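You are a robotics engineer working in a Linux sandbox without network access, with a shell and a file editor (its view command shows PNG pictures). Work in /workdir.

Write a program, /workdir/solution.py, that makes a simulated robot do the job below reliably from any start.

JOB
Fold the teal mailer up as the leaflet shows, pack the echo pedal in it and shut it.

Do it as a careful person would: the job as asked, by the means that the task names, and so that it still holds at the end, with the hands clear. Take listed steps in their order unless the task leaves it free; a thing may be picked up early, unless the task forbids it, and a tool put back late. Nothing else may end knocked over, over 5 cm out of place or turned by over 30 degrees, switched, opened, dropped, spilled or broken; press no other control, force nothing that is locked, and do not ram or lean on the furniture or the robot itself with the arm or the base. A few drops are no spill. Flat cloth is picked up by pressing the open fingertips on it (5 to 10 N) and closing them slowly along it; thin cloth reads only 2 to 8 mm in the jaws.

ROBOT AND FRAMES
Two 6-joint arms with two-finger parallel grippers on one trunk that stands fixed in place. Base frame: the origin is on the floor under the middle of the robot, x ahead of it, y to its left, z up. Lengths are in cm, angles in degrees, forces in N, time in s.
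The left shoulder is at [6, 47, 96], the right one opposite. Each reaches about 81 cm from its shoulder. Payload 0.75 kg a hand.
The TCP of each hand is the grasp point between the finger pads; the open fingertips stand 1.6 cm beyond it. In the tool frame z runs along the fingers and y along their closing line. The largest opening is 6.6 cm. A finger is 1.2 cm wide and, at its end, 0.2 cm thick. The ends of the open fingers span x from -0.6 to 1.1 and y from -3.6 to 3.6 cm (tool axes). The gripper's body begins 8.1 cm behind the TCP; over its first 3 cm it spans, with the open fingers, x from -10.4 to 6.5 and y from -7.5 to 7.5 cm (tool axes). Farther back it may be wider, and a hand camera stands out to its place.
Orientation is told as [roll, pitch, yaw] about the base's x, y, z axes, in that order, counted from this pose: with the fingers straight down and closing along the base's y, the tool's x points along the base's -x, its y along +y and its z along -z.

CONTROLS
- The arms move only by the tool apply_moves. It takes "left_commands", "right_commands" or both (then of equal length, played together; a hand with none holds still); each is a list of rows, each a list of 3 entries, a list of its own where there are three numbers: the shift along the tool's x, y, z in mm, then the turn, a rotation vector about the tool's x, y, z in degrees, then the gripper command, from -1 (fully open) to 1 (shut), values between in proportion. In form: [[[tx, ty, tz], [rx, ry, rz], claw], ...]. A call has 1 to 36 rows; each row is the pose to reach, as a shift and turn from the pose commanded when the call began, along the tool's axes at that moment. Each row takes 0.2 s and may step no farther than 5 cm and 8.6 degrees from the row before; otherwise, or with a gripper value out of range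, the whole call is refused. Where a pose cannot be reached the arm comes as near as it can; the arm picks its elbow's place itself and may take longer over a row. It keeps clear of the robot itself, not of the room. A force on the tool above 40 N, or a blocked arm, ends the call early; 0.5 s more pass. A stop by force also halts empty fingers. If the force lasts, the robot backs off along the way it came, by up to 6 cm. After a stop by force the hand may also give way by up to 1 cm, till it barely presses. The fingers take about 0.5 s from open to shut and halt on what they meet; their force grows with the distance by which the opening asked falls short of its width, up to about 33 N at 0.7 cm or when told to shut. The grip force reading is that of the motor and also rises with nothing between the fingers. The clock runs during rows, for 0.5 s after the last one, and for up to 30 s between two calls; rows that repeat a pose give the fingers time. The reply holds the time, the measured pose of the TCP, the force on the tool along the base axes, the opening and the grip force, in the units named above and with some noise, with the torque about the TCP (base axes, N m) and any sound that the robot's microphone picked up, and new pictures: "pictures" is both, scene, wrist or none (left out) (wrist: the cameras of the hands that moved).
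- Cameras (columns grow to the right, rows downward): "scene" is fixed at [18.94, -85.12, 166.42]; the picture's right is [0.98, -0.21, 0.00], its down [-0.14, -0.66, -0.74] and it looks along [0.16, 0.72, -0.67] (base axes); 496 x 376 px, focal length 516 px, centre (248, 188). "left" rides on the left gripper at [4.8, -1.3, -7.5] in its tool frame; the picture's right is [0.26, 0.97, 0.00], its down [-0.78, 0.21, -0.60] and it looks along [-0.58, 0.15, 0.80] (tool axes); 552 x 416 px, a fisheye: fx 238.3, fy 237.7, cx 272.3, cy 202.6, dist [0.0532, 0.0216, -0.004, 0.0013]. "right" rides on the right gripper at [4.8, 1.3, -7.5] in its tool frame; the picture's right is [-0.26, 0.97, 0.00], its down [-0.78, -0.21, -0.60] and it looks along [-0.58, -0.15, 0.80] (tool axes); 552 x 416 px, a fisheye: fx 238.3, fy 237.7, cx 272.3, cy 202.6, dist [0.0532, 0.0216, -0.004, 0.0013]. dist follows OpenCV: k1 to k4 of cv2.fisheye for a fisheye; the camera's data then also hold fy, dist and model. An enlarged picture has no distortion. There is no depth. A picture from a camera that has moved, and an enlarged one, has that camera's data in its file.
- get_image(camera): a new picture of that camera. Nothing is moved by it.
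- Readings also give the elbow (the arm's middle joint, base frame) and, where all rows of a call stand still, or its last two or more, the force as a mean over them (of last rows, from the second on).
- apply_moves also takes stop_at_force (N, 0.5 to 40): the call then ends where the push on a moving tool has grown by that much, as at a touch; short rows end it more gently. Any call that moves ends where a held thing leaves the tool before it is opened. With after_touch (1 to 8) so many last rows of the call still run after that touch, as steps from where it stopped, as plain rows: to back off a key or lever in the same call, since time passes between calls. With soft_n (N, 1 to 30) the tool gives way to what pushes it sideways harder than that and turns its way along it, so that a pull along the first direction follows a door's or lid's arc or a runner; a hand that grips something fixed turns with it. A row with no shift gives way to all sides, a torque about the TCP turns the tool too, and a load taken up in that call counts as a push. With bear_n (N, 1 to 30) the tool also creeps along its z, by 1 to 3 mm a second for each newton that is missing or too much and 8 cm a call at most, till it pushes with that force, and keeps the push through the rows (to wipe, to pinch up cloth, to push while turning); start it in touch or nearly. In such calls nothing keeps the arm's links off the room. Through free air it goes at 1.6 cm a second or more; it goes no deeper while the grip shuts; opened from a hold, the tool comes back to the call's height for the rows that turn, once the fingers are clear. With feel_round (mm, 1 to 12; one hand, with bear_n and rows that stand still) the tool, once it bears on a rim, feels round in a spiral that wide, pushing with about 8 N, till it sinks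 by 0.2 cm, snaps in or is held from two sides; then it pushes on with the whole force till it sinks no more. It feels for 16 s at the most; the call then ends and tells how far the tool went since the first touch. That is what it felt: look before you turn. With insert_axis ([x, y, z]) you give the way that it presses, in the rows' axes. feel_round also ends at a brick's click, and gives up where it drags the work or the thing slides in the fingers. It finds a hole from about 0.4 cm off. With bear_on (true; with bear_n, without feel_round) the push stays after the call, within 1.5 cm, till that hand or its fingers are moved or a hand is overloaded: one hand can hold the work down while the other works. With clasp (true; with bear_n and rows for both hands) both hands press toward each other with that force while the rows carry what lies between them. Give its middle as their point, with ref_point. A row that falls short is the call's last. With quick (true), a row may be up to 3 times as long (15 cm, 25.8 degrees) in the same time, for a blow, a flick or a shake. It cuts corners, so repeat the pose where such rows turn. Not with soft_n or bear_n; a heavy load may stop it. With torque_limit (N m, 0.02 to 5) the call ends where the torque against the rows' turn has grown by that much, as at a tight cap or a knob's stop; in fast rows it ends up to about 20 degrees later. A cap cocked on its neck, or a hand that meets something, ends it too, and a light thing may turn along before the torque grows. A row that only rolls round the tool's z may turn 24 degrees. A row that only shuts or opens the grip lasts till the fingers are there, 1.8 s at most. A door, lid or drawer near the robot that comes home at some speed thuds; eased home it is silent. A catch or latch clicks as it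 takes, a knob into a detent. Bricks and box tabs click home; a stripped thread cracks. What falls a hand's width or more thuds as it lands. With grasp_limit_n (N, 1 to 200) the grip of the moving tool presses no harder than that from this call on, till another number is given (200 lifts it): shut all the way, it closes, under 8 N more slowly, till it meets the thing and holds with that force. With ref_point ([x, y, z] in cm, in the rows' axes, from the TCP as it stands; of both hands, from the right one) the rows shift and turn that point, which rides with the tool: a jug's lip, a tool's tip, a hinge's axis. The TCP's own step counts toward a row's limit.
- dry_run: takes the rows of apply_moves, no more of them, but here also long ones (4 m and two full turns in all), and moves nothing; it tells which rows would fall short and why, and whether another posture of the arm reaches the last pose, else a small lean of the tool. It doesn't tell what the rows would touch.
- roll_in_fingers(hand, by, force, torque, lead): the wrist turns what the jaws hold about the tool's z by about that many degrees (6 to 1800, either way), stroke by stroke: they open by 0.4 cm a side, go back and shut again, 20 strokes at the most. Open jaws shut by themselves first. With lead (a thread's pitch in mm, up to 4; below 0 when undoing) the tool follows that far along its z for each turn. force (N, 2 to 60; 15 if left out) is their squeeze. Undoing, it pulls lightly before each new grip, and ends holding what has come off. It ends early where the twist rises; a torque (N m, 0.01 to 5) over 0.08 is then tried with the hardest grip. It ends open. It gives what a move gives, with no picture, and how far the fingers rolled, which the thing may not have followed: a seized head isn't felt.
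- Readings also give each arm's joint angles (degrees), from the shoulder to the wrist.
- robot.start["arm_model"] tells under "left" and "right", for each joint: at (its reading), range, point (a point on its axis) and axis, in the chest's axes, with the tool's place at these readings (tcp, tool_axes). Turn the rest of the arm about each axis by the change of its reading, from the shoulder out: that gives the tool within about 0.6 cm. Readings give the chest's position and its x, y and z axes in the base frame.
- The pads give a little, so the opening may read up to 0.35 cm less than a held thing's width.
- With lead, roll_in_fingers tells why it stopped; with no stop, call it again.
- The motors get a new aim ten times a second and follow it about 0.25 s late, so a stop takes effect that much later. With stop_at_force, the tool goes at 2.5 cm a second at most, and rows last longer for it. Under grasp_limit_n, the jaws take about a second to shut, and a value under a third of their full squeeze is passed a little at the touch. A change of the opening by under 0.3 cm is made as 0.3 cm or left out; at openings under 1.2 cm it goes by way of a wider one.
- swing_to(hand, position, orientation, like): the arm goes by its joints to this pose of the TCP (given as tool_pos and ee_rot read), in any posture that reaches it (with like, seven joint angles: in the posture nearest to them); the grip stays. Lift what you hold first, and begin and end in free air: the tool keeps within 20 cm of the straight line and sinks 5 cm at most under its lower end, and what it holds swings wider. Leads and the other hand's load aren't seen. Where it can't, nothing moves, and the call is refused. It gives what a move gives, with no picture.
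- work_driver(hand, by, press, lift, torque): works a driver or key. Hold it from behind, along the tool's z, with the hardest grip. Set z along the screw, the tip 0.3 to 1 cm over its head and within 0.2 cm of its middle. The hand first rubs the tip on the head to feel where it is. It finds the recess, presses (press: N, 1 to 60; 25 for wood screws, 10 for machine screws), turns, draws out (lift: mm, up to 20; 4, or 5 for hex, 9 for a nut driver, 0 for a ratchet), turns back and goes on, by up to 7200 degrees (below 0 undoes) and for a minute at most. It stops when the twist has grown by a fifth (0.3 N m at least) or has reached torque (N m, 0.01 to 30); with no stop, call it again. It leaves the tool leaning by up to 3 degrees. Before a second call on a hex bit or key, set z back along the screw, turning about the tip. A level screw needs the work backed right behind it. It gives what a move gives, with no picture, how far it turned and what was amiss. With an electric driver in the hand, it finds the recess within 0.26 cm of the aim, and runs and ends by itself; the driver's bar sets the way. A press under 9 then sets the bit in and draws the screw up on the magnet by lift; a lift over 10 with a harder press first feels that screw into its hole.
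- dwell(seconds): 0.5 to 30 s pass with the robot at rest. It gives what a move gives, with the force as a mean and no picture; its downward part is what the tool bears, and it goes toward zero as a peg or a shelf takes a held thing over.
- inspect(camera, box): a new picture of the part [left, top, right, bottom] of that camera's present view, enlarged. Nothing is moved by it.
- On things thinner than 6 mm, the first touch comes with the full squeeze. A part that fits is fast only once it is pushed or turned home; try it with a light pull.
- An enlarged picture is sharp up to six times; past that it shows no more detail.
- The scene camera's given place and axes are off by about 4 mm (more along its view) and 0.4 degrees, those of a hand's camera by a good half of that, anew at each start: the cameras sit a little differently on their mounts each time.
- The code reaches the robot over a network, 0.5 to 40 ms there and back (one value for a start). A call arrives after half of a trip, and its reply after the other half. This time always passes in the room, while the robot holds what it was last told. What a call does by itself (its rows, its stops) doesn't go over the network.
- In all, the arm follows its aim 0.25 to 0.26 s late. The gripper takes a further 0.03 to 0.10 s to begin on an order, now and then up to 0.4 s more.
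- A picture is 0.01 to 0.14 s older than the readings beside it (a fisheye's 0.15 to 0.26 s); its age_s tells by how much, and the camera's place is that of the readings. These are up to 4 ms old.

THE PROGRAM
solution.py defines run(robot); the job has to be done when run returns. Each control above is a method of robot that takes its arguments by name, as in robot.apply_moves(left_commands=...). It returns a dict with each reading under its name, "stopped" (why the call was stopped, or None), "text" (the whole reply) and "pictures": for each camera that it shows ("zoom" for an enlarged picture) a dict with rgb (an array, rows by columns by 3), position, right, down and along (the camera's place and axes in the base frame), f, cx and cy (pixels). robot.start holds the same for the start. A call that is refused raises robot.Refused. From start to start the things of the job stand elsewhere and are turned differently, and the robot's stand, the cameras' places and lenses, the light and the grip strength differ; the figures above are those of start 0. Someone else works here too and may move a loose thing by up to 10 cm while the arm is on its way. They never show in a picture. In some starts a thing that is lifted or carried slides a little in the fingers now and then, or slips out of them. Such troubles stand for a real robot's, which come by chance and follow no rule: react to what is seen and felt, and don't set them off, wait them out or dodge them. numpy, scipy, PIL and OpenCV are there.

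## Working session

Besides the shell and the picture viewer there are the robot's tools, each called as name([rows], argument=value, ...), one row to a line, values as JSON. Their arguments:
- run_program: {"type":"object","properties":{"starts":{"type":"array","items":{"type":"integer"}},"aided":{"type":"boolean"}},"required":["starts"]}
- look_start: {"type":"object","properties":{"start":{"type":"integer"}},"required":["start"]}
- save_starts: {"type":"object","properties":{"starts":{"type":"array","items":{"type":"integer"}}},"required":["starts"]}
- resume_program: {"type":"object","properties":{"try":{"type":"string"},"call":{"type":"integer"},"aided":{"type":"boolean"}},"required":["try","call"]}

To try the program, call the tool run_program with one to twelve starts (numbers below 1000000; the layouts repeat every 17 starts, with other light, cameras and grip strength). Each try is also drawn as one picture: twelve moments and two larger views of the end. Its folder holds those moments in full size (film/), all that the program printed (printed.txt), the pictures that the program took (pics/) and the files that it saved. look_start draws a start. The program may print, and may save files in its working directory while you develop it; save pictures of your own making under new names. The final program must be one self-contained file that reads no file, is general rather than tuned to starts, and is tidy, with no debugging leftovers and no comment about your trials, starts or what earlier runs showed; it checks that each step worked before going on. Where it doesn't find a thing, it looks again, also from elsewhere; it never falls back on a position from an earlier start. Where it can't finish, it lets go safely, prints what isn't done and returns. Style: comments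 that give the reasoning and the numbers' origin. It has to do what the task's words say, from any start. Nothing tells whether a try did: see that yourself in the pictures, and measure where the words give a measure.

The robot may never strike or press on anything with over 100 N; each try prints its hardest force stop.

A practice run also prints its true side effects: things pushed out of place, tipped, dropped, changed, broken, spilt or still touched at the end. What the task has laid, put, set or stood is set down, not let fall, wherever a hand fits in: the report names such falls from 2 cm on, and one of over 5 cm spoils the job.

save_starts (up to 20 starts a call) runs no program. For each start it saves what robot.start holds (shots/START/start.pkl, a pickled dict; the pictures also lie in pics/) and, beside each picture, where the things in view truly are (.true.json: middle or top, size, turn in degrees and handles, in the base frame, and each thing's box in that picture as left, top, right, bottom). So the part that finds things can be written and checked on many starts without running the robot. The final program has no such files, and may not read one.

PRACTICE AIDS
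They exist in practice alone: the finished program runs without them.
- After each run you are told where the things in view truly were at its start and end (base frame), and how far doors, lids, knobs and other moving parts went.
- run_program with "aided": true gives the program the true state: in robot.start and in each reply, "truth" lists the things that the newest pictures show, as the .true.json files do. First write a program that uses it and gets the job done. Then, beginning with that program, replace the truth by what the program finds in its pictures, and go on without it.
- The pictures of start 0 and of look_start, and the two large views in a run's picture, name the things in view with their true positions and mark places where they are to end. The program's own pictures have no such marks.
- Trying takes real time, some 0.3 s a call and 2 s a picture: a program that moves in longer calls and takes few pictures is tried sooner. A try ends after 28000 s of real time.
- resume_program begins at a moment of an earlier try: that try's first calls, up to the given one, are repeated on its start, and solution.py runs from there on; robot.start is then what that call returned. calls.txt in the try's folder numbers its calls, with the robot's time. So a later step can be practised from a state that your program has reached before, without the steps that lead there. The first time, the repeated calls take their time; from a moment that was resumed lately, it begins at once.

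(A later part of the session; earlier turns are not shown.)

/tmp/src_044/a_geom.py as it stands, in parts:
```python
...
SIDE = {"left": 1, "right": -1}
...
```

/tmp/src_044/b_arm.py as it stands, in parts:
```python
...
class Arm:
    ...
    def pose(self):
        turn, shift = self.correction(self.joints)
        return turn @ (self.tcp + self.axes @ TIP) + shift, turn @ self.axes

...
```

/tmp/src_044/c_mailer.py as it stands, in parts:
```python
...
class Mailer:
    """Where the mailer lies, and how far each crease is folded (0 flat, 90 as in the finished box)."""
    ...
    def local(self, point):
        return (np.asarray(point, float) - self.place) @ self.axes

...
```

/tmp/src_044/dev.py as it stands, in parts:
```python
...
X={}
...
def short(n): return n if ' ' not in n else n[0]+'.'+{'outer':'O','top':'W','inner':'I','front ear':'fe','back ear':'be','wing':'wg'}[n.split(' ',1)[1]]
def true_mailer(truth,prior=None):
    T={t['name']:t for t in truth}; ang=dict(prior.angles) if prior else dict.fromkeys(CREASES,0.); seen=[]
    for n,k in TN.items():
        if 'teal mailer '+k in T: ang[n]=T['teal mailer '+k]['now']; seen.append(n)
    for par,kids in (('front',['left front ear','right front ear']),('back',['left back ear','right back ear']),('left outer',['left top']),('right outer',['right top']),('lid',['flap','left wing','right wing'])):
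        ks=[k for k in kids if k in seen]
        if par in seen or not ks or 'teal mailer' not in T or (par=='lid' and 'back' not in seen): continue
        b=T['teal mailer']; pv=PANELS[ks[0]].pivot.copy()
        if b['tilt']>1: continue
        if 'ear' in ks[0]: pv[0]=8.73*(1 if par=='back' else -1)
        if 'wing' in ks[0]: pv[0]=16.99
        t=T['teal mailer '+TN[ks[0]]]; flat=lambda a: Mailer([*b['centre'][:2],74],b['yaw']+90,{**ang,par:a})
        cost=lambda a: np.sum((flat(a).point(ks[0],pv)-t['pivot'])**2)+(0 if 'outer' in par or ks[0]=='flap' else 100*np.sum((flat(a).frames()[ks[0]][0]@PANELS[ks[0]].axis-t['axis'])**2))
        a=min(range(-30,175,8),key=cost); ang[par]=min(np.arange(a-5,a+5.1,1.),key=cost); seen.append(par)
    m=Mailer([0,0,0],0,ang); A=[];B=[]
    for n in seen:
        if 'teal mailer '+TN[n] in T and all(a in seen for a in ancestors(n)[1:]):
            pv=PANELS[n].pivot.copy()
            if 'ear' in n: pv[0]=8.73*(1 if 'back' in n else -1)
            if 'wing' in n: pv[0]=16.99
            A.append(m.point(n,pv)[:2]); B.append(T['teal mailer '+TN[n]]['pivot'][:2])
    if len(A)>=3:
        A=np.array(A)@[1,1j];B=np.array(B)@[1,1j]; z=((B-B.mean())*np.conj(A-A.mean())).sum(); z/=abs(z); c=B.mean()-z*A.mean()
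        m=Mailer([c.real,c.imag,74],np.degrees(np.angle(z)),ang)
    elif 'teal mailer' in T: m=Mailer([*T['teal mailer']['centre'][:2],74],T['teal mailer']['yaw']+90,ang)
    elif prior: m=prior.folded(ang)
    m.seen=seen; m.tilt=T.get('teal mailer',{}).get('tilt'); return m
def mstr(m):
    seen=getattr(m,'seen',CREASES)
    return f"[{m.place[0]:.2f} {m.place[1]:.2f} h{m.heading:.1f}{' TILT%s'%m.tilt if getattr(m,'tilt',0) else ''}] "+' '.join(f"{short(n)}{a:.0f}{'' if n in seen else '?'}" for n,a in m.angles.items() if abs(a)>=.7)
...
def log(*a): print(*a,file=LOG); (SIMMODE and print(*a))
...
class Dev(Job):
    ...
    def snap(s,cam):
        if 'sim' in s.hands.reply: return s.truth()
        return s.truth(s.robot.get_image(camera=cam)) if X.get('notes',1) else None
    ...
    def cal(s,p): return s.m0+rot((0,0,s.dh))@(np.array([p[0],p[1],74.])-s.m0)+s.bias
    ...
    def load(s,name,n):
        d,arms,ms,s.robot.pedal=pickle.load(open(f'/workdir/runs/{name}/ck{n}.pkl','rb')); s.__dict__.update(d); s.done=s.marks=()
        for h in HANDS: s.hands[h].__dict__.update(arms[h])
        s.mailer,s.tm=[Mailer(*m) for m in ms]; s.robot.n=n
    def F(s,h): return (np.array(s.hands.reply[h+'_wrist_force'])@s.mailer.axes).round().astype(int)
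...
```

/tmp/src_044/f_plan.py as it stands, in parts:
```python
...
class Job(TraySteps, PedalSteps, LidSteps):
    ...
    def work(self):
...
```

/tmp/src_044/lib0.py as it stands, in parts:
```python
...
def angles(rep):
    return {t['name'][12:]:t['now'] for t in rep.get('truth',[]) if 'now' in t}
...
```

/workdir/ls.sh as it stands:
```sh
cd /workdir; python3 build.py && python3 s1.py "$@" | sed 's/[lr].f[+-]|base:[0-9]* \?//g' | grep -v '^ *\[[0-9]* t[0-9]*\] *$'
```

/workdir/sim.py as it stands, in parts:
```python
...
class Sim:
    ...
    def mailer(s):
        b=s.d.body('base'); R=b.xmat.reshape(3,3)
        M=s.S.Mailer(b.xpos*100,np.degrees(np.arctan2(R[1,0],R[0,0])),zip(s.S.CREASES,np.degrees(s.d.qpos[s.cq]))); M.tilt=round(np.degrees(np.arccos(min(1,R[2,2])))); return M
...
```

View /workdir/runs/044_start20259/film.png

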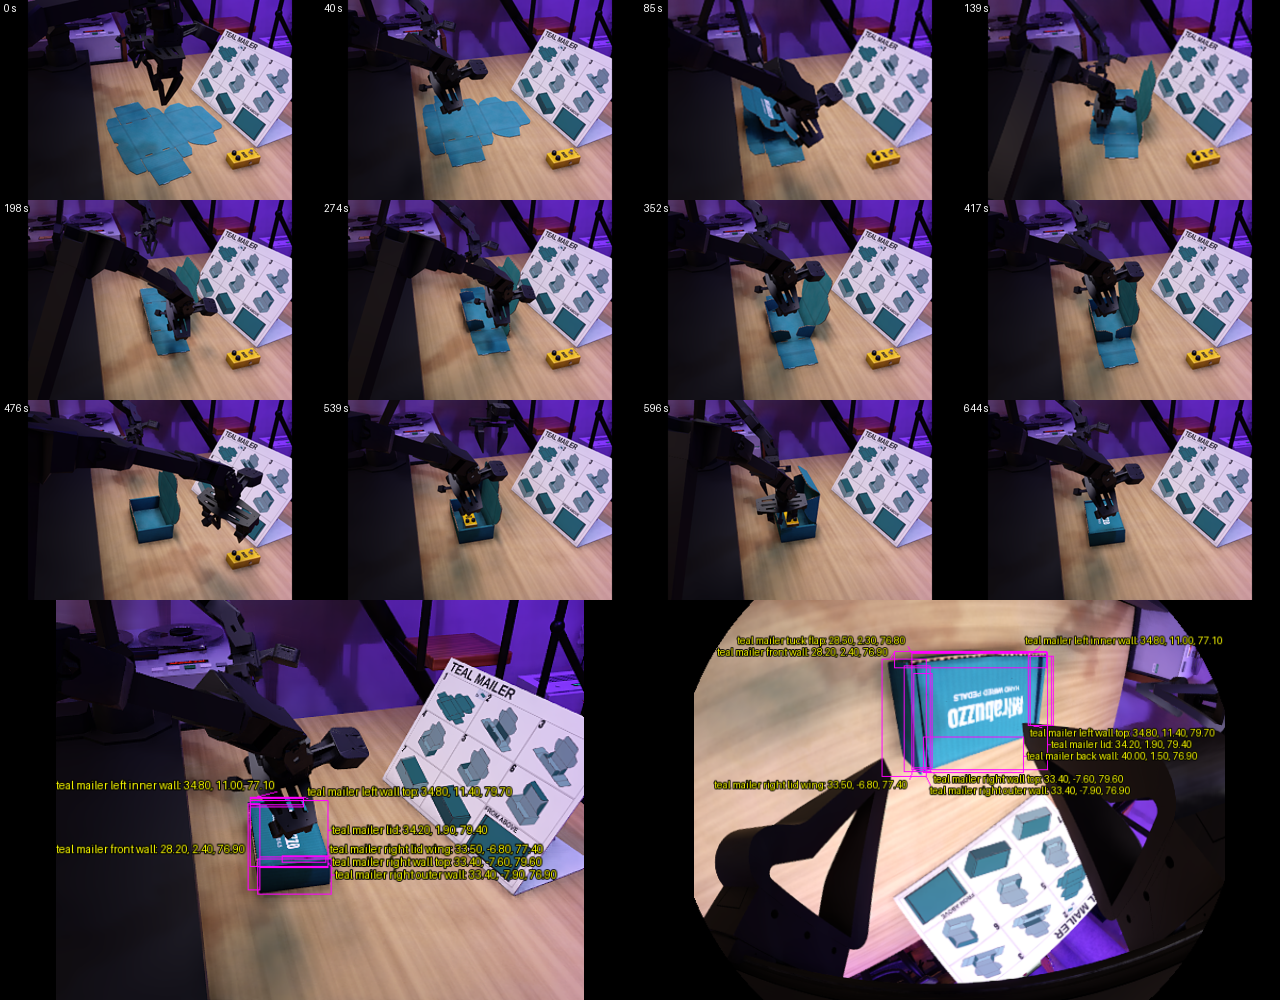

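```bash
cd /workdir; for d in runs/040_* runs/041_*; do echo $d $(grep -E "pressed|slid|table| up " $d/notes.txt 2>/dev/null | sed 's/  */ /g' | cut -c1-70 | tr '\n' '|'); done | cut -c1-520 | head -14
```

```text
runs/040_start112 table left 0.3771637628555027| 50 up l.be41 l[0.6 1. 0.3]F[-5 15 10] w6.60|table left 0.3866593331909769| 94 up l.fe50 w6.56| 247 slid l.W80 l.I101 w0.85| 251 pressed l.W88 l.I92 w0.00| 281 slid r.W80 r.I100 w0.85| 285 pressed r.W82 r.I97 r.be91 w0.00|
runs/040_start131 table left 0.240133803904655| 50 up l.be39 l[0.7 1. 0.2]F[-1 14 10] w6.61|table left 0.24291694822130694| 94 up l.fe50 w6.61| 247 slid l.W80 l.I101 w0.88| 251 pressed l.W84 l.I95 w0.00| 281 slid [37.4 3.2 h-2] r.W80 r.I100 w0.88| 285 pressed r.W94 r.I86 w0.00|
runs/040_start149 table left 0.31974178950490284| 50 up l.be41 l[0.5 1. 0.3]F[-2 13 10] w6.60|table left 0.32102586948279566| 94 up l.fe50 w6.60| 247 slid l.W80 l.I100 w0.85| 251 pressed l.W92 l.I88 w0.00| 281 slid r.W80 r.I101 w0.85| 285 pressed r.W94 r.I87 w0.00|
runs/040_start168 table left 0.3884593104680363| 50 up l.be44 l[0.6 1. 0.5]F[0 7 6] w6.61|table left 0.3563070291563548| 94 up l.fe52 w6.61| 247 slid l.W80 l.I100 w0.90| 251 pressed l.W86 l.I94 w0.00| 281 slid r.W80 r.I100 w0.87| 285 pressed r.W92 r.I88 w0.00|
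runs/040_start177 table left 0.3040401516446849| 50 up l.be42 l[0.6 1. 0.5]F[-1 14 11] w6.59|table left 0.2700519982937095| 94 up l.fe41 l[0.4 1.1 0.3]F[-4 11 9] w6.59| 247 slid l.W80 l.I100 w0.85| 251 pressed l.W90 l.I90 l.fe90 w0.00| 281 slid r.W78 r.I102 w0.84| 285 pressed r.W94 r.I87 w0.00|
runs/040_start18 table left 0.2309447630577779| 50 up l.be42 l[0.5 1. 0.5]F[-7 13 8] w6.59|table left 0.24102253701030918| 94 up l.fe50 w6.57| 247 slid l.W80 l.I100 w0.85| 251 pressed l.W92 l.I89 w0.00| 281 slid r.W80 r.I100 w0.87| 285 pressed r.W90 r.I91 w0.00|
runs/040_start203 table left 0.31134243794542726| 50 up l.be43 l[0.5 1.1 0.4]F[-6 14 11] w6.60|table left 0.33595492892263223|table left 0.32636996888935244| 113 up l.fe52 w6.57| 266 slid l.W80 l.I101 w0.87| 270 pressed l.W85 l.I94 w0.00| 300 slid r.W81 r.I100 w0.87| 304 pressed r.W94 r.I87 w0.00|
runs/040_start204 table left 0.30185702814857507| 50 up l.be39 l[0.7 1.1 0.2]F[-3 15 10] w6.60|table left 0.3362750126726155| 94 up l.fe54 w6.60| 247 slid l.W80 l.I100 w0.88| 251 pressed l.W90 l.I90 w0.00| 281 slid r.W80 r.I100 w0.85| 285 pressed r.W95 r.I86 w0.00|
runs/040_start36 table left 0.3586433155456632| 50 up l.be39 l[0.5 1.2 0.2]F[-5 14 7] w6.59|table left 0.3442231430580591| 94 up l.fe48 w6.59| 247 slid l.W80 l.I100 w0.86| 251 pressed l.W93 l.I88 w0.00| 281 slid r.W80 r.I100 w0.86| 285 pressed r.W82 r.I97 w0.00|
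runs/040_start55 table left 0.32850055397656774| 50 up l.be41 l[0.5 0.9 0.3]F[-1 12 9] w6.60|table left 0.3200267368859926| 94 up l.fe50 w6.60| 247 slid l.W80 l.I101 w0.85| 251 pressed l.W90 l.I90 w0.00| 281 slid r.W80 r.I100 w0.85| 285 pressed r.W93 r.I88 w0.00|
runs/040_start74 table left 0.3716094395917935| 50 up l.be39 l[0.5 1. 0.2]F[-4 14 9] w6.60|table left 0.3574004295027038| 94 up l.fe49 w6.60| 283 slid l.W77 l.I103 w0.87| 287 pressed back84 l.W84 l.I95 l[0. 0. 0.6]F[-3 4 14] w0.00| 317 slid r.W81 r.I100 w0.87| 321 pressed r.W92 r.I88 w0.00|
runs/040_start94 table left 0.2849235265861836| 50 up l.be41 l[0.5 0.9 0.4]F[-3 14 9] w6.61|table left 0.2804857046240272| 94 up l.fe50 w6.61| 247 slid l.W80 l.I100 w0.84| 251 pressed l.W92 l.I89 w0.00| 281 slid r.W80 r.I100 w0.84| 285 pressed r.W93 r.I87 w0.00|
runs/041_start1001
runs/041_start2002
```

```bash
cd /workdir; cat > e.py <<'EOF'
SIM=dict(place=(35.9,0),heading=-27,mu_card=.7,mu_finger=1.5,pedal=(57,-21.4,9))
def trace(J,names):
    go=J.go
    def g(hand,path,**k):
        who=sys._getframe(1).f_code.co_name
        try: go(hand,path,**k)
        finally:
            if who in names:
                m=J.snap(hand); t=Mailer(J.cal(m.place),m.heading+J.dh); H=J.hands[hand]; tip,A=H.pose()
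                f=tip+SIDE[hand]*H.width/2*A[:,1]
                log('    T',J.robot.n,who,'goal',J.mailer.local(path[-1][0]+SIDE[hand]*path[-1][2]/2*path[-1][1][:,1]),'at',J.mailer.local(f),'true',t.local(f),'F',J.F(hand),*[f'{short(n)}{m.angles[n]:.0f}' for n in names[who]])
    J.go=g
def steps(J):
    trace(J,{'prise':('left back ear','left front ear'),'seat_side':('left top','right top')}); X['notes']=1
    ob=J.begin
    def b(name):
        if 'pedal' in name and 'pack' in name: raise SystemError('end')
        ob(name)
    J.begin=b
    J.work()
EOF
python3 build.py; cat build.py | head -20
```

```text
import glob,sys,re
s=''.join(open(f).read() for f in sorted(glob.glob('/workdir/src/[a-z]_*.py')))
if 'final' in sys.argv: s=re.sub(r'(?m)^ *self\.(note|log|begin)\(.*\n','',s)
else: s+=open('/workdir/src/dev.py').read()+open('/workdir/e.py').read()
open('/workdir/solution.py','w').write(s); compile(s,'solution.py','exec')
```

run_program(starts=[20259,20407,20370], aided=true)

```text
start 20259: the program ran to its end; ended at 4 s after 6 calls; force stops 0; side effects: none; picture: runs/045_start20259/film.png
truly, at the start (base frame, cm): teal mailer middle [34.1, -3.5, 74.1], turned -79.0 degrees; echo pedal middle [60.2, -23.5, 76.1], turned 91.0 degrees; teal mailer inside top [34.5, -3.4, 74.3], turned -79.0 degrees; teal mailer left outer wall middle [31.8, 8.9, 74.1], turned to -0.0 degrees (shut 90.0, open 0.0); teal mailer left wall top middle [31.2, 11.9, 74.1], turned to 0.0 degrees (shut 90.0, open 0.0); teal mailer left inner wall middle [30.6, 14.9, 74.1], turned to 0.0 degrees (shut 90.0, open 0.0); teal mailer left back ear middle [40.2, 10.0, 74.1], turned to 0.0 degrees (shut 90.0, open 0.0); teal mailer left front ear middle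 [23.5, 6.8, 74.1], turned to -0.0 degrees (shut 90.0, open 0.0); teal mailer back wall middle [42.6, -1.9, 74.1], turned to -0.0 degrees (shut 90.0, open 0.0); teal mailer left lid wing middle [49.1, 10.2, 74.1], turned to 0.0 degrees (shut 90.0, open 0.0); teal mailer front wall middle [25.6, -5.1, 74.1], turned to 0.0 degrees (shut 90.0, open 0.0); teal mailer lid middle [50.9, -0.3, 74.1], turned to -0.0 degrees (shut 90.0, open 0.0); teal mailer right inner wall middle [37.5, -21.9, 74.1], turned to 0.0 degrees (shut 90.0, open 0.0); teal mailer right wall top middle [37.0, -18.9, 74.1], turned to 0.0 degrees (shut 90.0, open 0.0); teal mailer right front ear middle [27.9, -16.9, 74.1], turned to -0.0 degrees (shut 90.0, open 0.0); teal mailer right outer wall middle [36.4, -15.9, 74.1], turned to -0.0 degrees (shut 90.0, open 0.0)
truly, at the end (base frame, cm): teal mailer middle [34.1, -3.5, 74.1], turned -79.0 degrees; echo pedal middle [60.2, -23.5, 76.1], turned 91.0 degrees; teal mailer inside top [34.5, -3.4, 74.3], turned -79.0 degrees; teal mailer left inner wall middle [30.6, 14.9, 74.1], turned to 0.0 degrees (shut 90.0, open 0.0); teal mailer right front ear middle [27.9, -16.9, 74.1], turned to -0.0 degrees (shut 90.0, open 0.0); teal mailer left wall top middle [31.2, 11.9, 74.1], turned to 0.0 degrees (shut 90.0, open 0.0); teal mailer right outer wall middle [36.4, -15.9, 74.1], turned to -0.0 degrees (shut 90.0, open 0.0); teal mailer right wall top middle [37.0, -18.9, 74.1], turned to 0.0 degrees (shut 90.0, open 0.0); teal mailer right inner wall middle [37.5, -21.9, 74.1], turned to 0.0 degrees (shut 90.0, open 0.0); teal mailer left outer wall middle [31.8, 8.9, 74.1], turned to -0.0 degrees (shut 90.0, open 0.0); teal mailer left back ear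 middle [40.2, 10.0, 74.1], turned to 0.0 degrees (shut 90.0, open 0.0); teal mailer left front ear middle [23.5, 6.8, 74.1], turned to -0.0 degrees (shut 90.0, open 0.0); teal mailer front wall middle [25.6, -5.1, 74.1], turned to 0.0 degrees (shut 90.0, open 0.0); teal mailer right back ear middle [44.7, -13.8, 74.1], turned to 0.0 degrees (shut 90.0, open 0.0); teal mailer left lid wing middle [49.1, 10.2, 74.1], turned to 0.0 degrees (shut 90.0, open 0.0); teal mailer back wall middle [42.6, -1.9, 74.1], turned to -0.0 degrees (shut 90.0, open 0.0)
truly, parts that move: teal mailer left outer wall turns from 90 (shut) to 0 (open) degrees: -0 at the start, -0 to -0 on the way, -0 at the end; teal mailer left wall top turns from 90 (shut) to 0 (open) degrees: 0 at the start, 0 to 0 on the way, 0 at the end; teal mailer left inner wall turns from 90 (shut) to 0 (open) degrees: 0 at the start, 0 to 0 on the way, 0 at the end; teal mailer left back ear turns from 90 (shut) to 0 (open) degrees: 0 at the start, 0 to 0 on the way, 0 at the end; teal mailer left front ear turns from 90 (shut) to 0 (open) degrees: -0 at the start, -0 to -0 on the way, -0 at the end; teal mailer back wall turns from 90 (shut) to 0 (open) degrees: -0 at the start, -0 to -0 on the way, -0 at the end; teal mailer left lid wing turns from 90 (shut) to 0 (open) degrees: 0 at the start, 0 to 0 on the way, 0 at the end; teal mailer front wall turns from 90 (shut) to 0 (open) degrees: 0 at the start, 0 to 0 on the way, 0 at the end
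FAIL NameError("name 'ancestors' is not defined") 0 ()

start 20407: the program ran to its end; ended at 4 s after 6 calls; force stops 0; side effects: none; picture: runs/045_start20407/film.png
truly, at the start (base frame, cm): teal mailer middle [31.0, -0.5, 74.1], turned -85.0 degrees; echo pedal middle [52.3, -21.7, 76.1], turned -93.0 degrees; teal mailer inside top [31.4, -0.4, 74.3], turned -85.0 degrees; teal mailer left back ear middle [38.5, 12.3, 74.1], turned to 0.0 degrees (shut 90.0, open 0.0); teal mailer left outer wall middle [29.9, 12.1, 74.1], turned to -0.0 degrees (shut 90.0, open 0.0); teal mailer left wall top middle [29.7, 15.2, 74.1], turned to 0.0 degrees (shut 90.0, open 0.0); teal mailer right inner wall middle [32.5, -19.1, 74.1], turned to 0.0 degrees (shut 90.0, open 0.0); teal mailer back wall middle [39.6, 0.2, 74.1], turned to -0.0 degrees (shut 90.0, open 0.0); teal mailer right wall top middle [32.3, -16.1, 74.1], turned to 0.0 degrees (shut 90.0, open 0.0); teal mailer left inner wall middle [29.4, 18.2, 74.1], turned to 0.0 degrees (shut 90.0, open 0.0); teal mailer right back ear middle [40.5, -11.8, 74.1], turned to 0.0 degrees (shut 90.0, open 0.0); teal mailer right outer wall middle [32.0, -13.0, 74.1], turned to -0.0 degrees (shut 90.0, open 0.0); teal mailer left lid wing middle [47.3, 11.6, 74.1], turned to 0.0 degrees (shut 90.0, open 0.0); teal mailer left front ear middle [21.5, 10.9, 74.1], turned to -0.0 degrees (shut 90.0, open 0.0); teal mailer lid middle [48.1, 0.9, 74.1], turned to -0.0 degrees (shut 90.0, open 0.0); teal mailer front wall middle [22.4, -1.2, 74.1], turned to 0.0 degrees (shut 90.0, open 0.0)
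truly, at the end (base frame, cm): teal mailer middle [31.0, -0.5, 74.1], turned -85.0 degrees; echo pedal middle [52.3, -21.7, 76.1], turned -93.0 degrees; teal mailer inside top [31.4, -0.4, 74.3], turned -85.0 degrees; teal mailer left inner wall middle [29.4, 18.2, 74.1], turned to 0.0 degrees (shut 90.0, open 0.0); teal mailer left wall top middle [29.7, 15.2, 74.1], turned to 0.0 degrees (shut 90.0, open 0.0); teal mailer right inner wall middle [32.5, -19.1, 74.1], turned to 0.0 degrees (shut 90.0, open 0.0); teal mailer right wall top middle [32.3, -16.1, 74.1], turned to 0.0 degrees (shut 90.0, open 0.0); teal mailer right outer wall middle [32.0, -13.0, 74.1], turned to -0.0 degrees (shut 90.0, open 0.0); teal mailer left outer wall middle [29.9, 12.1, 74.1], turned to -0.0 degrees (shut 90.0, open 0.0); teal mailer right front ear middle [23.5, -13.2, 74.1], turned to -0.0 degrees (shut 90.0, open 0.0); teal mailer left back ear middle [38.5, 12.3, 74.1], turned to 0.0 degrees (shut 90.0, open 0.0); teal mailer left front ear middle [21.5, 10.9, 74.1], turned to -0.0 degrees (shut 90.0, open 0.0); teal mailer right back ear middle [40.5, -11.8, 74.1], turned to 0.0 degrees (shut 90.0, open 0.0); teal mailer left lid wing middle [47.3, 11.6, 74.1], turned to 0.0 degrees (shut 90.0, open 0.0); teal mailer front wall middle [22.4, -1.2, 74.1], turned to 0.0 degrees (shut 90.0, open 0.0); teal mailer back wall middle [39.6, 0.2, 74.1], turned to -0.0 degrees (shut 90.0, open 0.0)
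truly, parts that move: teal mailer left back ear turns from 90 (shut) to 0 (open) degrees: 0 at the start, 0 to 0 on the way, 0 at the end; teal mailer left outer wall turns from 90 (shut) to 0 (open) degrees: -0 at the start, -0 to -0 on the way, -0 at the end; teal mailer left wall top turns from 90 (shut) to 0 (open) degrees: 0 at the start, 0 to 0 on the way, 0 at the end; teal mailer right inner wall turns from 90 (shut) to 0 (open) degrees: 0 at the start, 0 to 0 on the way, 0 at the end; teal mailer back wall turns from 90 (shut) to 0 (open) degrees: -0 at the start, -0 to -0 on the way, -0 at the end; teal mailer right wall top turns from 90 (shut) to 0 (open) degrees: 0 at the start, 0 to 0 on the way, 0 at the end; teal mailer left inner wall turns from 90 (shut) to 0 (open) degrees: 0 at the start, 0 to 0 on the way, 0 at the end; teal mailer right back ear turns from 90 (shut) to 0 (open) degrees: 0 at the start, 0 to 0 on the way, 0 at the end
FAIL NameError("name 'ancestors' is not defined") 0 ()

start 20370: the program ran to its end; ended at 4 s after 6 calls; force stops 0; side effects: none; picture: runs/045_start20370/film.png
truly, at the start (base frame, cm): teal mailer middle [30.9, 4.0, 74.1], turned -69.0 degrees; echo pedal middle [60.3, -23.7, 76.1], turned 88.0 degrees; teal mailer inside top [31.3, 4.2, 74.3], turned -69.0 degrees; teal mailer right inner wall middle [37.5, -13.5, 74.1], turned to 0.0 degrees (shut 90.0, open 0.0); teal mailer right wall top middle [36.4, -10.6, 74.1], turned to 0.0 degrees (shut 90.0, open 0.0); teal mailer right outer wall middle [35.3, -7.7, 74.1], turned to -0.0 degrees (shut 90.0, open 0.0); teal mailer right front ear middle [27.2, -10.3, 74.1], turned to -0.0 degrees (shut 90.0, open 0.0); teal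 mailer right back ear middle [43.1, -4.3, 74.1], turned to 0.0 degrees (shut 90.0, open 0.0); teal mailer left back ear middle [34.6, 18.4, 74.1], turned to 0.0 degrees (shut 90.0, open 0.0); teal mailer left outer wall middle [26.4, 15.8, 74.1], turned to -0.0 degrees (shut 90.0, open 0.0); teal mailer left wall top middle [25.3, 18.7, 74.1], turned to 0.0 degrees (shut 90.0, open 0.0); teal mailer back wall middle [39.0, 7.1, 74.1], turned to -0.0 degrees (shut 90.0, open 0.0); teal mailer left inner wall middle [24.3, 21.5, 74.1], turned to 0.0 degrees (shut 90.0, open 0.0); teal mailer left lid wing middle [43.3, 20.2, 74.1], turned to 0.0 degrees (shut 90.0, open 0.0); teal mailer left front ear middle [18.6, 12.3, 74.1], turned to -0.0 degrees (shut 90.0, open 0.0); teal mailer lid middle [46.9, 10.1, 74.1], turned to -0.0 degrees (shut 90.0, open 0.0)
truly, at the end (base frame, cm): teal mailer middle [30.9, 4.0, 74.1], turned -69.0 degrees; echo pedal middle [60.3, -23.7, 76.1], turned 88.0 degrees; teal mailer inside top [31.3, 4.2, 74.3], turned -69.0 degrees; teal mailer left outer wall middle [26.4, 15.8, 74.1], turned to -0.0 degrees (shut 90.0, open 0.0); teal mailer left back ear middle [34.6, 18.4, 74.1], turned to 0.0 degrees (shut 90.0, open 0.0); teal mailer left wall top middle [25.3, 18.7, 74.1], turned to 0.0 degrees (shut 90.0, open 0.0); teal mailer left inner wall middle [24.3, 21.5, 74.1], turned to 0.0 degrees (shut 90.0, open 0.0); teal mailer right front ear middle [27.2, -10.3, 74.1], turned to -0.0 degrees (shut 90.0, open 0.0); teal mailer right inner wall middle [37.5, -13.5, 74.1], turned to 0.0 degrees (shut 90.0, open 0.0); teal mailer right wall top middle [36.4, -10.6, 74.1], turned to 0.0 degrees (shut 90.0, open 0.0); teal mailer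 right outer wall middle [35.3, -7.7, 74.1], turned to -0.0 degrees (shut 90.0, open 0.0); teal mailer left front ear middle [18.6, 12.3, 74.1], turned to -0.0 degrees (shut 90.0, open 0.0); teal mailer left lid wing middle [43.3, 20.2, 74.1], turned to 0.0 degrees (shut 90.0, open 0.0); teal mailer back wall middle [39.0, 7.1, 74.1], turned to -0.0 degrees (shut 90.0, open 0.0); teal mailer front wall middle [22.8, 1.0, 74.1], turned to 0.0 degrees (shut 90.0, open 0.0); teal mailer lid middle [46.9, 10.1, 74.1], turned to -0.0 degrees (shut 90.0, open 0.0)
truly, parts that move: teal mailer right inner wall turns from 90 (shut) to 0 (open) degrees: 0 at the start, 0 to 0 on the way, 0 at the end; teal mailer right wall top turns from 90 (shut) to 0 (open) degrees: 0 at the start, 0 to 0 on the way, 0 at the end; teal mailer right outer wall turns from 90 (shut) to 0 (open) degrees: -0 at the start, -0 to -0 on the way, -0 at the end; teal mailer right front ear turns from 90 (shut) to 0 (open) degrees: -0 at the start, -0 to -0 on the way, -0 at the end; teal mailer right back ear turns from 90 (shut) to 0 (open) degrees: 0 at the start, 0 to 0 on the way, 0 at the end; teal mailer left back ear turns from 90 (shut) to 0 (open) degrees: 0 at the start, 0 to 0 on the way, 0 at the end; teal mailer left outer wall turns from 90 (shut) to 0 (open) degrees: -0 at the start, -0 to -0 on the way, -0 at the end; teal mailer left wall top turns from 90 (shut) to 0 (open) degrees: 0 at the start, 0 to 0 on the way, 0 at the end
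FAIL NameError("name 'ancestors' is not defined") 0 ()
```

```bash
cd /workdir; sed -i 's/ancestors(n)/creases_to_base(n)/' src/dev.py; python3 build.py; python3 - <<'EOF'
from vd import *
log=pickle.load(open('runs/040_start18/log.pkl','rb')); m=None; k=0
for n,a,r in log:
    if r.get('truth'): m=true_mailer(r['truth'],m); k+=1
print(k,mstr(m))
EOF
sh ls.sh 2>&1 | grep -E " T |FAIL|DONE|Error" | cut -c1-150 | head -30
```

```text
400 [33.81 2.30 h-3.3] front89 back91 lid91 flap89 l.O90 l.W90 l.I89 l.fe90? l.be90? l.wg90 r.O90 r.W88 r.I91 r.fe90? r.be90? r.wg93
    T 22 prise goal [ 8.3 16.2  1.2] at [ 8.35 16.22  1.33] true [ 8.34 16.19  1.32] F [0 0 0] l.be0 l.fe-0
    T 23 prise goal [ 8.3 16.2 -0.5] at [ 8.47 16.09  0.07] true [ 8.46 16.05  0.06] F [-1  0  4] l.be0 l.fe-0
    T 24 prise goal [ 8.3  14.2  -0.13] at [ 8.64 14.97  0.07] true [ 8.45 14.99  0.06] F [-1  7  4] l.be0 l.fe-0
    T 25 prise goal [ 8.3  12.44  3.31] at [ 8.93 13.67  3.5 ] true [ 8.53 13.84  3.49] F [-1 11  8] l.be38 l.fe-0
    T 26 prise goal [ 8.3 17.   3. ] at [ 8.32 16.95  3.05] true [ 7.87 17.12  3.04] F [0 0 0] l.be19 l.fe-0
    T 51 prise goal [-8.3 16.2  1.2] at [-8.24 16.25  1.33] true [-8.26 16.22  1.32] F [0 0 0] l.be-5 l.fe0
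    T 52 prise goal [-8.3 16.2 -0.5] at [-8.14 16.16  0.07] true [-8.15 16.13  0.06] F [-1  0  6] l.be-5 l.fe0
    T 53 prise goal [-8.3  14.2  -0.13] at [-8.06 15.    0.07] true [-8.1  14.99  0.06] F [-1  7  6] l.be-5 l.fe0
    T 54 prise goal [-8.3  12.44  3.31] at [-7.87 13.75  3.49] true [-8.02 13.84  3.48] F [ 0 10  7] l.be-5 l.fe38
    T 55 prise goal [-8.3 17.   3. ] at [-8.28 16.96  3.06] true [-8.43 17.05  3.05] F [0 0 0] l.be-5 l.fe18
    T 155 seat_side goal [-1.5   9.25  5.8 ] at [-1.57  9.15  5.87] true [-1.93  9.21  5.86] F [ 0  0 12] l.W95 r.W-0
    T 156 seat_side goal [-1.5   9.25 10.  ] at [-1.53  9.16  9.9 ] true [-1.89  9.22  9.89] F [0 0 0] l.W94 r.W-0
    T 176 seat_side goal [-1.5  -9.25  5.8 ] at [-1.54 -9.15  5.86] true [-1.61 -9.15  5.85] F [ 0  0 12] l.W85 r.W95
    T 177 seat_side goal [-1.5  -9.25 10.  ] at [-1.5  -9.17  9.94] true [-1.57 -9.16  9.93] F [0 0 0] l.W85 r.W94
    try: steps(J); print('DONE',len(J.done))
    if 'pedal' in name and 'pack' in name: raise SystemError('end')
SystemError: end
FAIL SystemError('end') 12 ('roll the right side wall',)
```

run_program(starts=[20259,20407], aided=true)

```text
start 20259: the program ran to its end; ended at 23 s after 24 calls; force stops 0; side effects: none; picture: runs/046_start20259/film.png
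truly, at the start (base frame, cm): teal mailer middle [34.1, -3.5, 74.1], turned -79.0 degrees; echo pedal middle [60.2, -23.5, 76.1], turned 91.0 degrees; teal mailer inside top [34.5, -3.4, 74.3], turned -79.0 degrees; teal mailer left outer wall middle [31.8, 8.9, 74.1], turned to -0.0 degrees (shut 90.0, open 0.0); teal mailer left wall top middle [31.2, 11.9, 74.1], turned to 0.0 degrees (shut 90.0, open 0.0); teal mailer left inner wall middle [30.6, 14.9, 74.1], turned to 0.0 degrees (shut 90.0, open 0.0); teal mailer left back ear middle [40.2, 10.0, 74.1], turned to 0.0 degrees (shut 90.0, open 0.0); teal mailer left front ear middle [23.5, 6.8, 74.1], turned to -0.0 degrees (shut 90.0, open 0.0); teal mailer back wall middle [42.6, -1.9, 74.1], turned to -0.0 degrees (shut 90.0, open 0.0); teal mailer left lid wing middle [49.1, 10.2, 74.1], turned to 0.0 degrees (shut 90.0, open 0.0); teal mailer front wall middle [25.6, -5.1, 74.1], turned to 0.0 degrees (shut 90.0, open 0.0); teal mailer lid middle [50.9, -0.3, 74.1], turned to -0.0 degrees (shut 90.0, open 0.0); teal mailer right inner wall middle [37.5, -21.9, 74.1], turned to 0.0 degrees (shut 90.0, open 0.0); teal mailer right wall top middle [37.0, -18.9, 74.1], turned to 0.0 degrees (shut 90.0, open 0.0); teal mailer right front ear middle [27.9, -16.9, 74.1], turned to -0.0 degrees (shut 90.0, open 0.0); teal mailer right outer wall middle [36.4, -15.9, 74.1], turned to -0.0 degrees (shut 90.0, open 0.0)
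truly, at the end (base frame, cm): teal mailer middle [34.1, -3.5, 74.1], turned -79.0 degrees; echo pedal middle [60.2, -23.5, 76.1], turned 91.0 degrees; teal mailer inside top [34.5, -3.4, 74.3], turned -79.0 degrees; teal mailer right wall top middle [37.0, -18.9, 74.1], turned to 0.0 degrees (shut 90.0, open 0.0); teal mailer right outer wall middle [36.4, -15.9, 74.1], turned to -0.0 degrees (shut 90.0, open 0.0); teal mailer right inner wall middle [37.5, -21.9, 74.1], turned to 0.0 degrees (shut 90.0, open 0.0); teal mailer left inner wall middle [30.6, 14.9, 74.1], turned to 0.0 degrees (shut 90.0, open 0.0); teal mailer right front ear middle [27.9, -16.9, 74.1], turned to -0.0 degrees (shut 90.0, open 0.0); teal mailer left wall top middle [31.2, 11.9, 74.1], turned to 0.0 degrees (shut 90.0, open 0.0); teal mailer left outer wall middle [31.8, 8.9, 74.1], turned to -0.0 degrees (shut 90.0, open 0.0); teal mailer left back ear middle [40.2, 10.0, 74.1], turned to 0.0 degrees (shut 90.0, open 0.0); teal mailer right back ear middle [44.7, -13.8, 74.1], turned to 0.0 degrees (shut 90.0, open 0.0); teal mailer left front ear middle [23.5, 6.8, 74.1], turned to -0.0 degrees (shut 90.0, open 0.0); teal mailer front wall middle [25.6, -5.1, 74.1], turned to 0.0 degrees (shut 90.0, open 0.0); teal mailer left lid wing middle [49.1, 10.2, 74.1], turned to 0.0 degrees (shut 90.0, open 0.0); teal mailer back wall middle [42.6, -1.9, 74.1], turned to -0.0 degrees (shut 90.0, open 0.0)
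truly, parts that move: teal mailer left outer wall turns from 90 (shut) to 0 (open) degrees: -0 at the start, -0 to -0 on the way, -0 at the end; teal mailer left wall top turns from 90 (shut) to 0 (open) degrees: 0 at the start, 0 to 0 on the way, 0 at the end; teal mailer left inner wall turns from 90 (shut) to 0 (open) degrees: 0 at the start, 0 to 0 on the way, 0 at the end; teal mailer left back ear turns from 90 (shut) to 0 (open) degrees: 0 at the start, 0 to 0 on the way, 0 at the end; teal mailer left front ear turns from 90 (shut) to 0 (open) degrees: -0 at the start, -0 to -0 on the way, -0 at the end; teal mailer back wall turns from 90 (shut) to 0 (open) degrees: -0 at the start, -0 to -0 on the way, -0 at the end; teal mailer left lid wing turns from 90 (shut) to 0 (open) degrees: 0 at the start, 0 to 0 on the way, 0 at the end; teal mailer front wall turns from 90 (shut) to 0 (open) degrees: 0 at the start, 0 to 0 on the way, 0 at the end
FAIL AttributeError("Can't get local object 'trace.<locals>.g'") 0 ()

start 20407: the program ran to its end; ended at 23 s after 24 calls; force stops 0; side effects: none; picture: runs/046_start20407/film.png
truly, at the start (base frame, cm): teal mailer middle [31.0, -0.5, 74.1], turned -85.0 degrees; echo pedal middle [52.3, -21.7, 76.1], turned -93.0 degrees; teal mailer inside top [31.4, -0.4, 74.3], turned -85.0 degrees; teal mailer left back ear middle [38.5, 12.3, 74.1], turned to 0.0 degrees (shut 90.0, open 0.0); teal mailer left outer wall middle [29.9, 12.1, 74.1], turned to -0.0 degrees (shut 90.0, open 0.0); teal mailer left wall top middle [29.7, 15.2, 74.1], turned to 0.0 degrees (shut 90.0, open 0.0); teal mailer right inner wall middle [32.5, -19.1, 74.1], turned to 0.0 degrees (shut 90.0, open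 0.0); teal mailer back wall middle [39.6, 0.2, 74.1], turned to -0.0 degrees (shut 90.0, open 0.0); teal mailer right wall top middle [32.3, -16.1, 74.1], turned to 0.0 degrees (shut 90.0, open 0.0); teal mailer left inner wall middle [29.4, 18.2, 74.1], turned to 0.0 degrees (shut 90.0, open 0.0); teal mailer right back ear middle [40.5, -11.8, 74.1], turned to 0.0 degrees (shut 90.0, open 0.0); teal mailer right outer wall middle [32.0, -13.0, 74.1], turned to -0.0 degrees (shut 90.0, open 0.0); teal mailer left lid wing middle [47.3, 11.6, 74.1], turned to 0.0 degrees (shut 90.0, open 0.0); teal mailer left front ear middle [21.5, 10.9, 74.1], turned to -0.0 degrees (shut 90.0, open 0.0); teal mailer lid middle [48.1, 0.9, 74.1], turned to -0.0 degrees (shut 90.0, open 0.0); teal mailer front wall middle [22.4, -1.2, 74.1], turned to 0.0 degrees (shut 90.0, open 0.0)
truly, at the end (base frame, cm): teal mailer middle [31.0, -0.5, 74.1], turned -85.0 degrees; echo pedal middle [52.3, -21.7, 76.1], turned -93.0 degrees; teal mailer inside top [31.4, -0.4, 74.3], turned -85.0 degrees; teal mailer right inner wall middle [32.5, -19.1, 74.1], turned to 0.0 degrees (shut 90.0, open 0.0); teal mailer right wall top middle [32.3, -16.1, 74.1], turned to 0.0 degrees (shut 90.0, open 0.0); teal mailer left inner wall middle [29.4, 18.2, 74.1], turned to 0.0 degrees (shut 90.0, open 0.0); teal mailer left wall top middle [29.7, 15.2, 74.1], turned to 0.0 degrees (shut 90.0, open 0.0); teal mailer right outer wall middle [32.0, -13.0, 74.1], turned to -0.0 degrees (shut 90.0, open 0.0); teal mailer left back ear middle [38.5, 12.3, 74.1], turned to 0.0 degrees (shut 90.0, open 0.0); teal mailer left outer wall middle [29.9, 12.1, 74.1], turned to -0.0 degrees (shut 90.0, open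 0.0); teal mailer right back ear middle [40.5, -11.8, 74.1], turned to 0.0 degrees (shut 90.0, open 0.0); teal mailer right front ear middle [23.5, -13.2, 74.1], turned to -0.0 degrees (shut 90.0, open 0.0); teal mailer left lid wing middle [47.3, 11.6, 74.1], turned to 0.0 degrees (shut 90.0, open 0.0); teal mailer left front ear middle [21.5, 10.9, 74.1], turned to -0.0 degrees (shut 90.0, open 0.0); teal mailer right lid wing middle [49.1, -9.7, 74.1], turned to 0.0 degrees (shut 90.0, open 0.0); teal mailer back wall middle [39.6, 0.2, 74.1], turned to -0.0 degrees (shut 90.0, open 0.0)
truly, parts that move: teal mailer left back ear turns from 90 (shut) to 0 (open) degrees: 0 at the start, 0 to 0 on the way, 0 at the end; teal mailer left outer wall turns from 90 (shut) to 0 (open) degrees: -0 at the start, -0 to -0 on the way, -0 at the end; teal mailer left wall top turns from 90 (shut) to 0 (open) degrees: 0 at the start, 0 to 0 on the way, 0 at the end; teal mailer right inner wall turns from 90 (shut) to 0 (open) degrees: 0 at the start, 0 to 0 on the way, 0 at the end; teal mailer back wall turns from 90 (shut) to 0 (open) degrees: -0 at the start, -0 to -0 on the way, -0 at the end; teal mailer right wall top turns from 90 (shut) to 0 (open) degrees: 0 at the start, 0 to 0 on the way, 0 at the end; teal mailer left inner wall turns from 90 (shut) to 0 (open) degrees: 0 at the start, 0 to 0 on the way, 0 at the end; teal mailer right back ear turns from 90 (shut) to 0 (open) degrees: 0 at the start, 0 to 0 on the way, 0 at the end
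FAIL AttributeError("Can't get local object 'trace.<locals>.g'") 0 ()
```

```bash
cd /workdir; for d in runs/046_*; do echo $d; grep -E " T |STOP|heard|slid|table|^cal \[" $d/notes.txt | sed 's/  */ /g' | grep -v "16.2 1.2\]" | cut -c1-150; ls $d | grep ck | tr '\n' ' '; done
```

```text
runs/046_start20259
cal [33.98 -3.68 h10.2] [-0.11 -0.22 -0.37] -0.32 (array([ 60.08, -23.89, 73.63]), np.float64(92.05475209034205))
ck24.pkl runs/046_start20407
cal [30.84 -0.38 h4.8] [-0.15 0.08 -0.25] 0.06 (array([ 52.3 , -21.57, 73.75]), np.float64(87.52220872523141))
ck24.pkl 
```

```bash
cd /workdir; cat > e.py <<'EOF'
SIM=dict(place=(35.9,0),heading=-27,mu_card=.7,mu_finger=1.5,pedal=(57,-21.4,9))
TRACE={'prise':('left back ear','left front ear'),'seat_side':('left top','right top')}
def g(J,hand,path,**k):
    who=sys._getframe(1).f_code.co_name
    try: Job.go(J,hand,path,**k)
    finally:
        if who in TRACE:
            m=J.snap(hand); t=Mailer(J.cal(m.place),m.heading+J.dh); H=J.hands[hand]; tip,A=H.pose()
            f=tip+SIDE[hand]*H.width/2*A[:,1]
            log('    T',J.robot.n,who,'goal',J.mailer.local(path[-1][0]+SIDE[hand]*path[-1][2]/2*path[-1][1][:,1]),'at',J.mailer.local(f),'true',t.local(f),'F',J.F(hand),*[f'{short(n)}{m.angles[n]:.0f}' for n in TRACE[who]])
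Dev.go=g
_ob=Dev.begin
def b(J,name):
    if 'pack' in name: raise SystemError('end')
    _ob(J,name)
Dev.begin=b
def steps(J):
    J.work()
EOF
python3 build.py; sh ls.sh 2>&1 | grep -E "FAIL|DONE" | cut -c1-150
```

```text
    try: steps(J); print('DONE',len(J.done))
FAIL SystemError('end') 12 ('roll the right side wall',)
```

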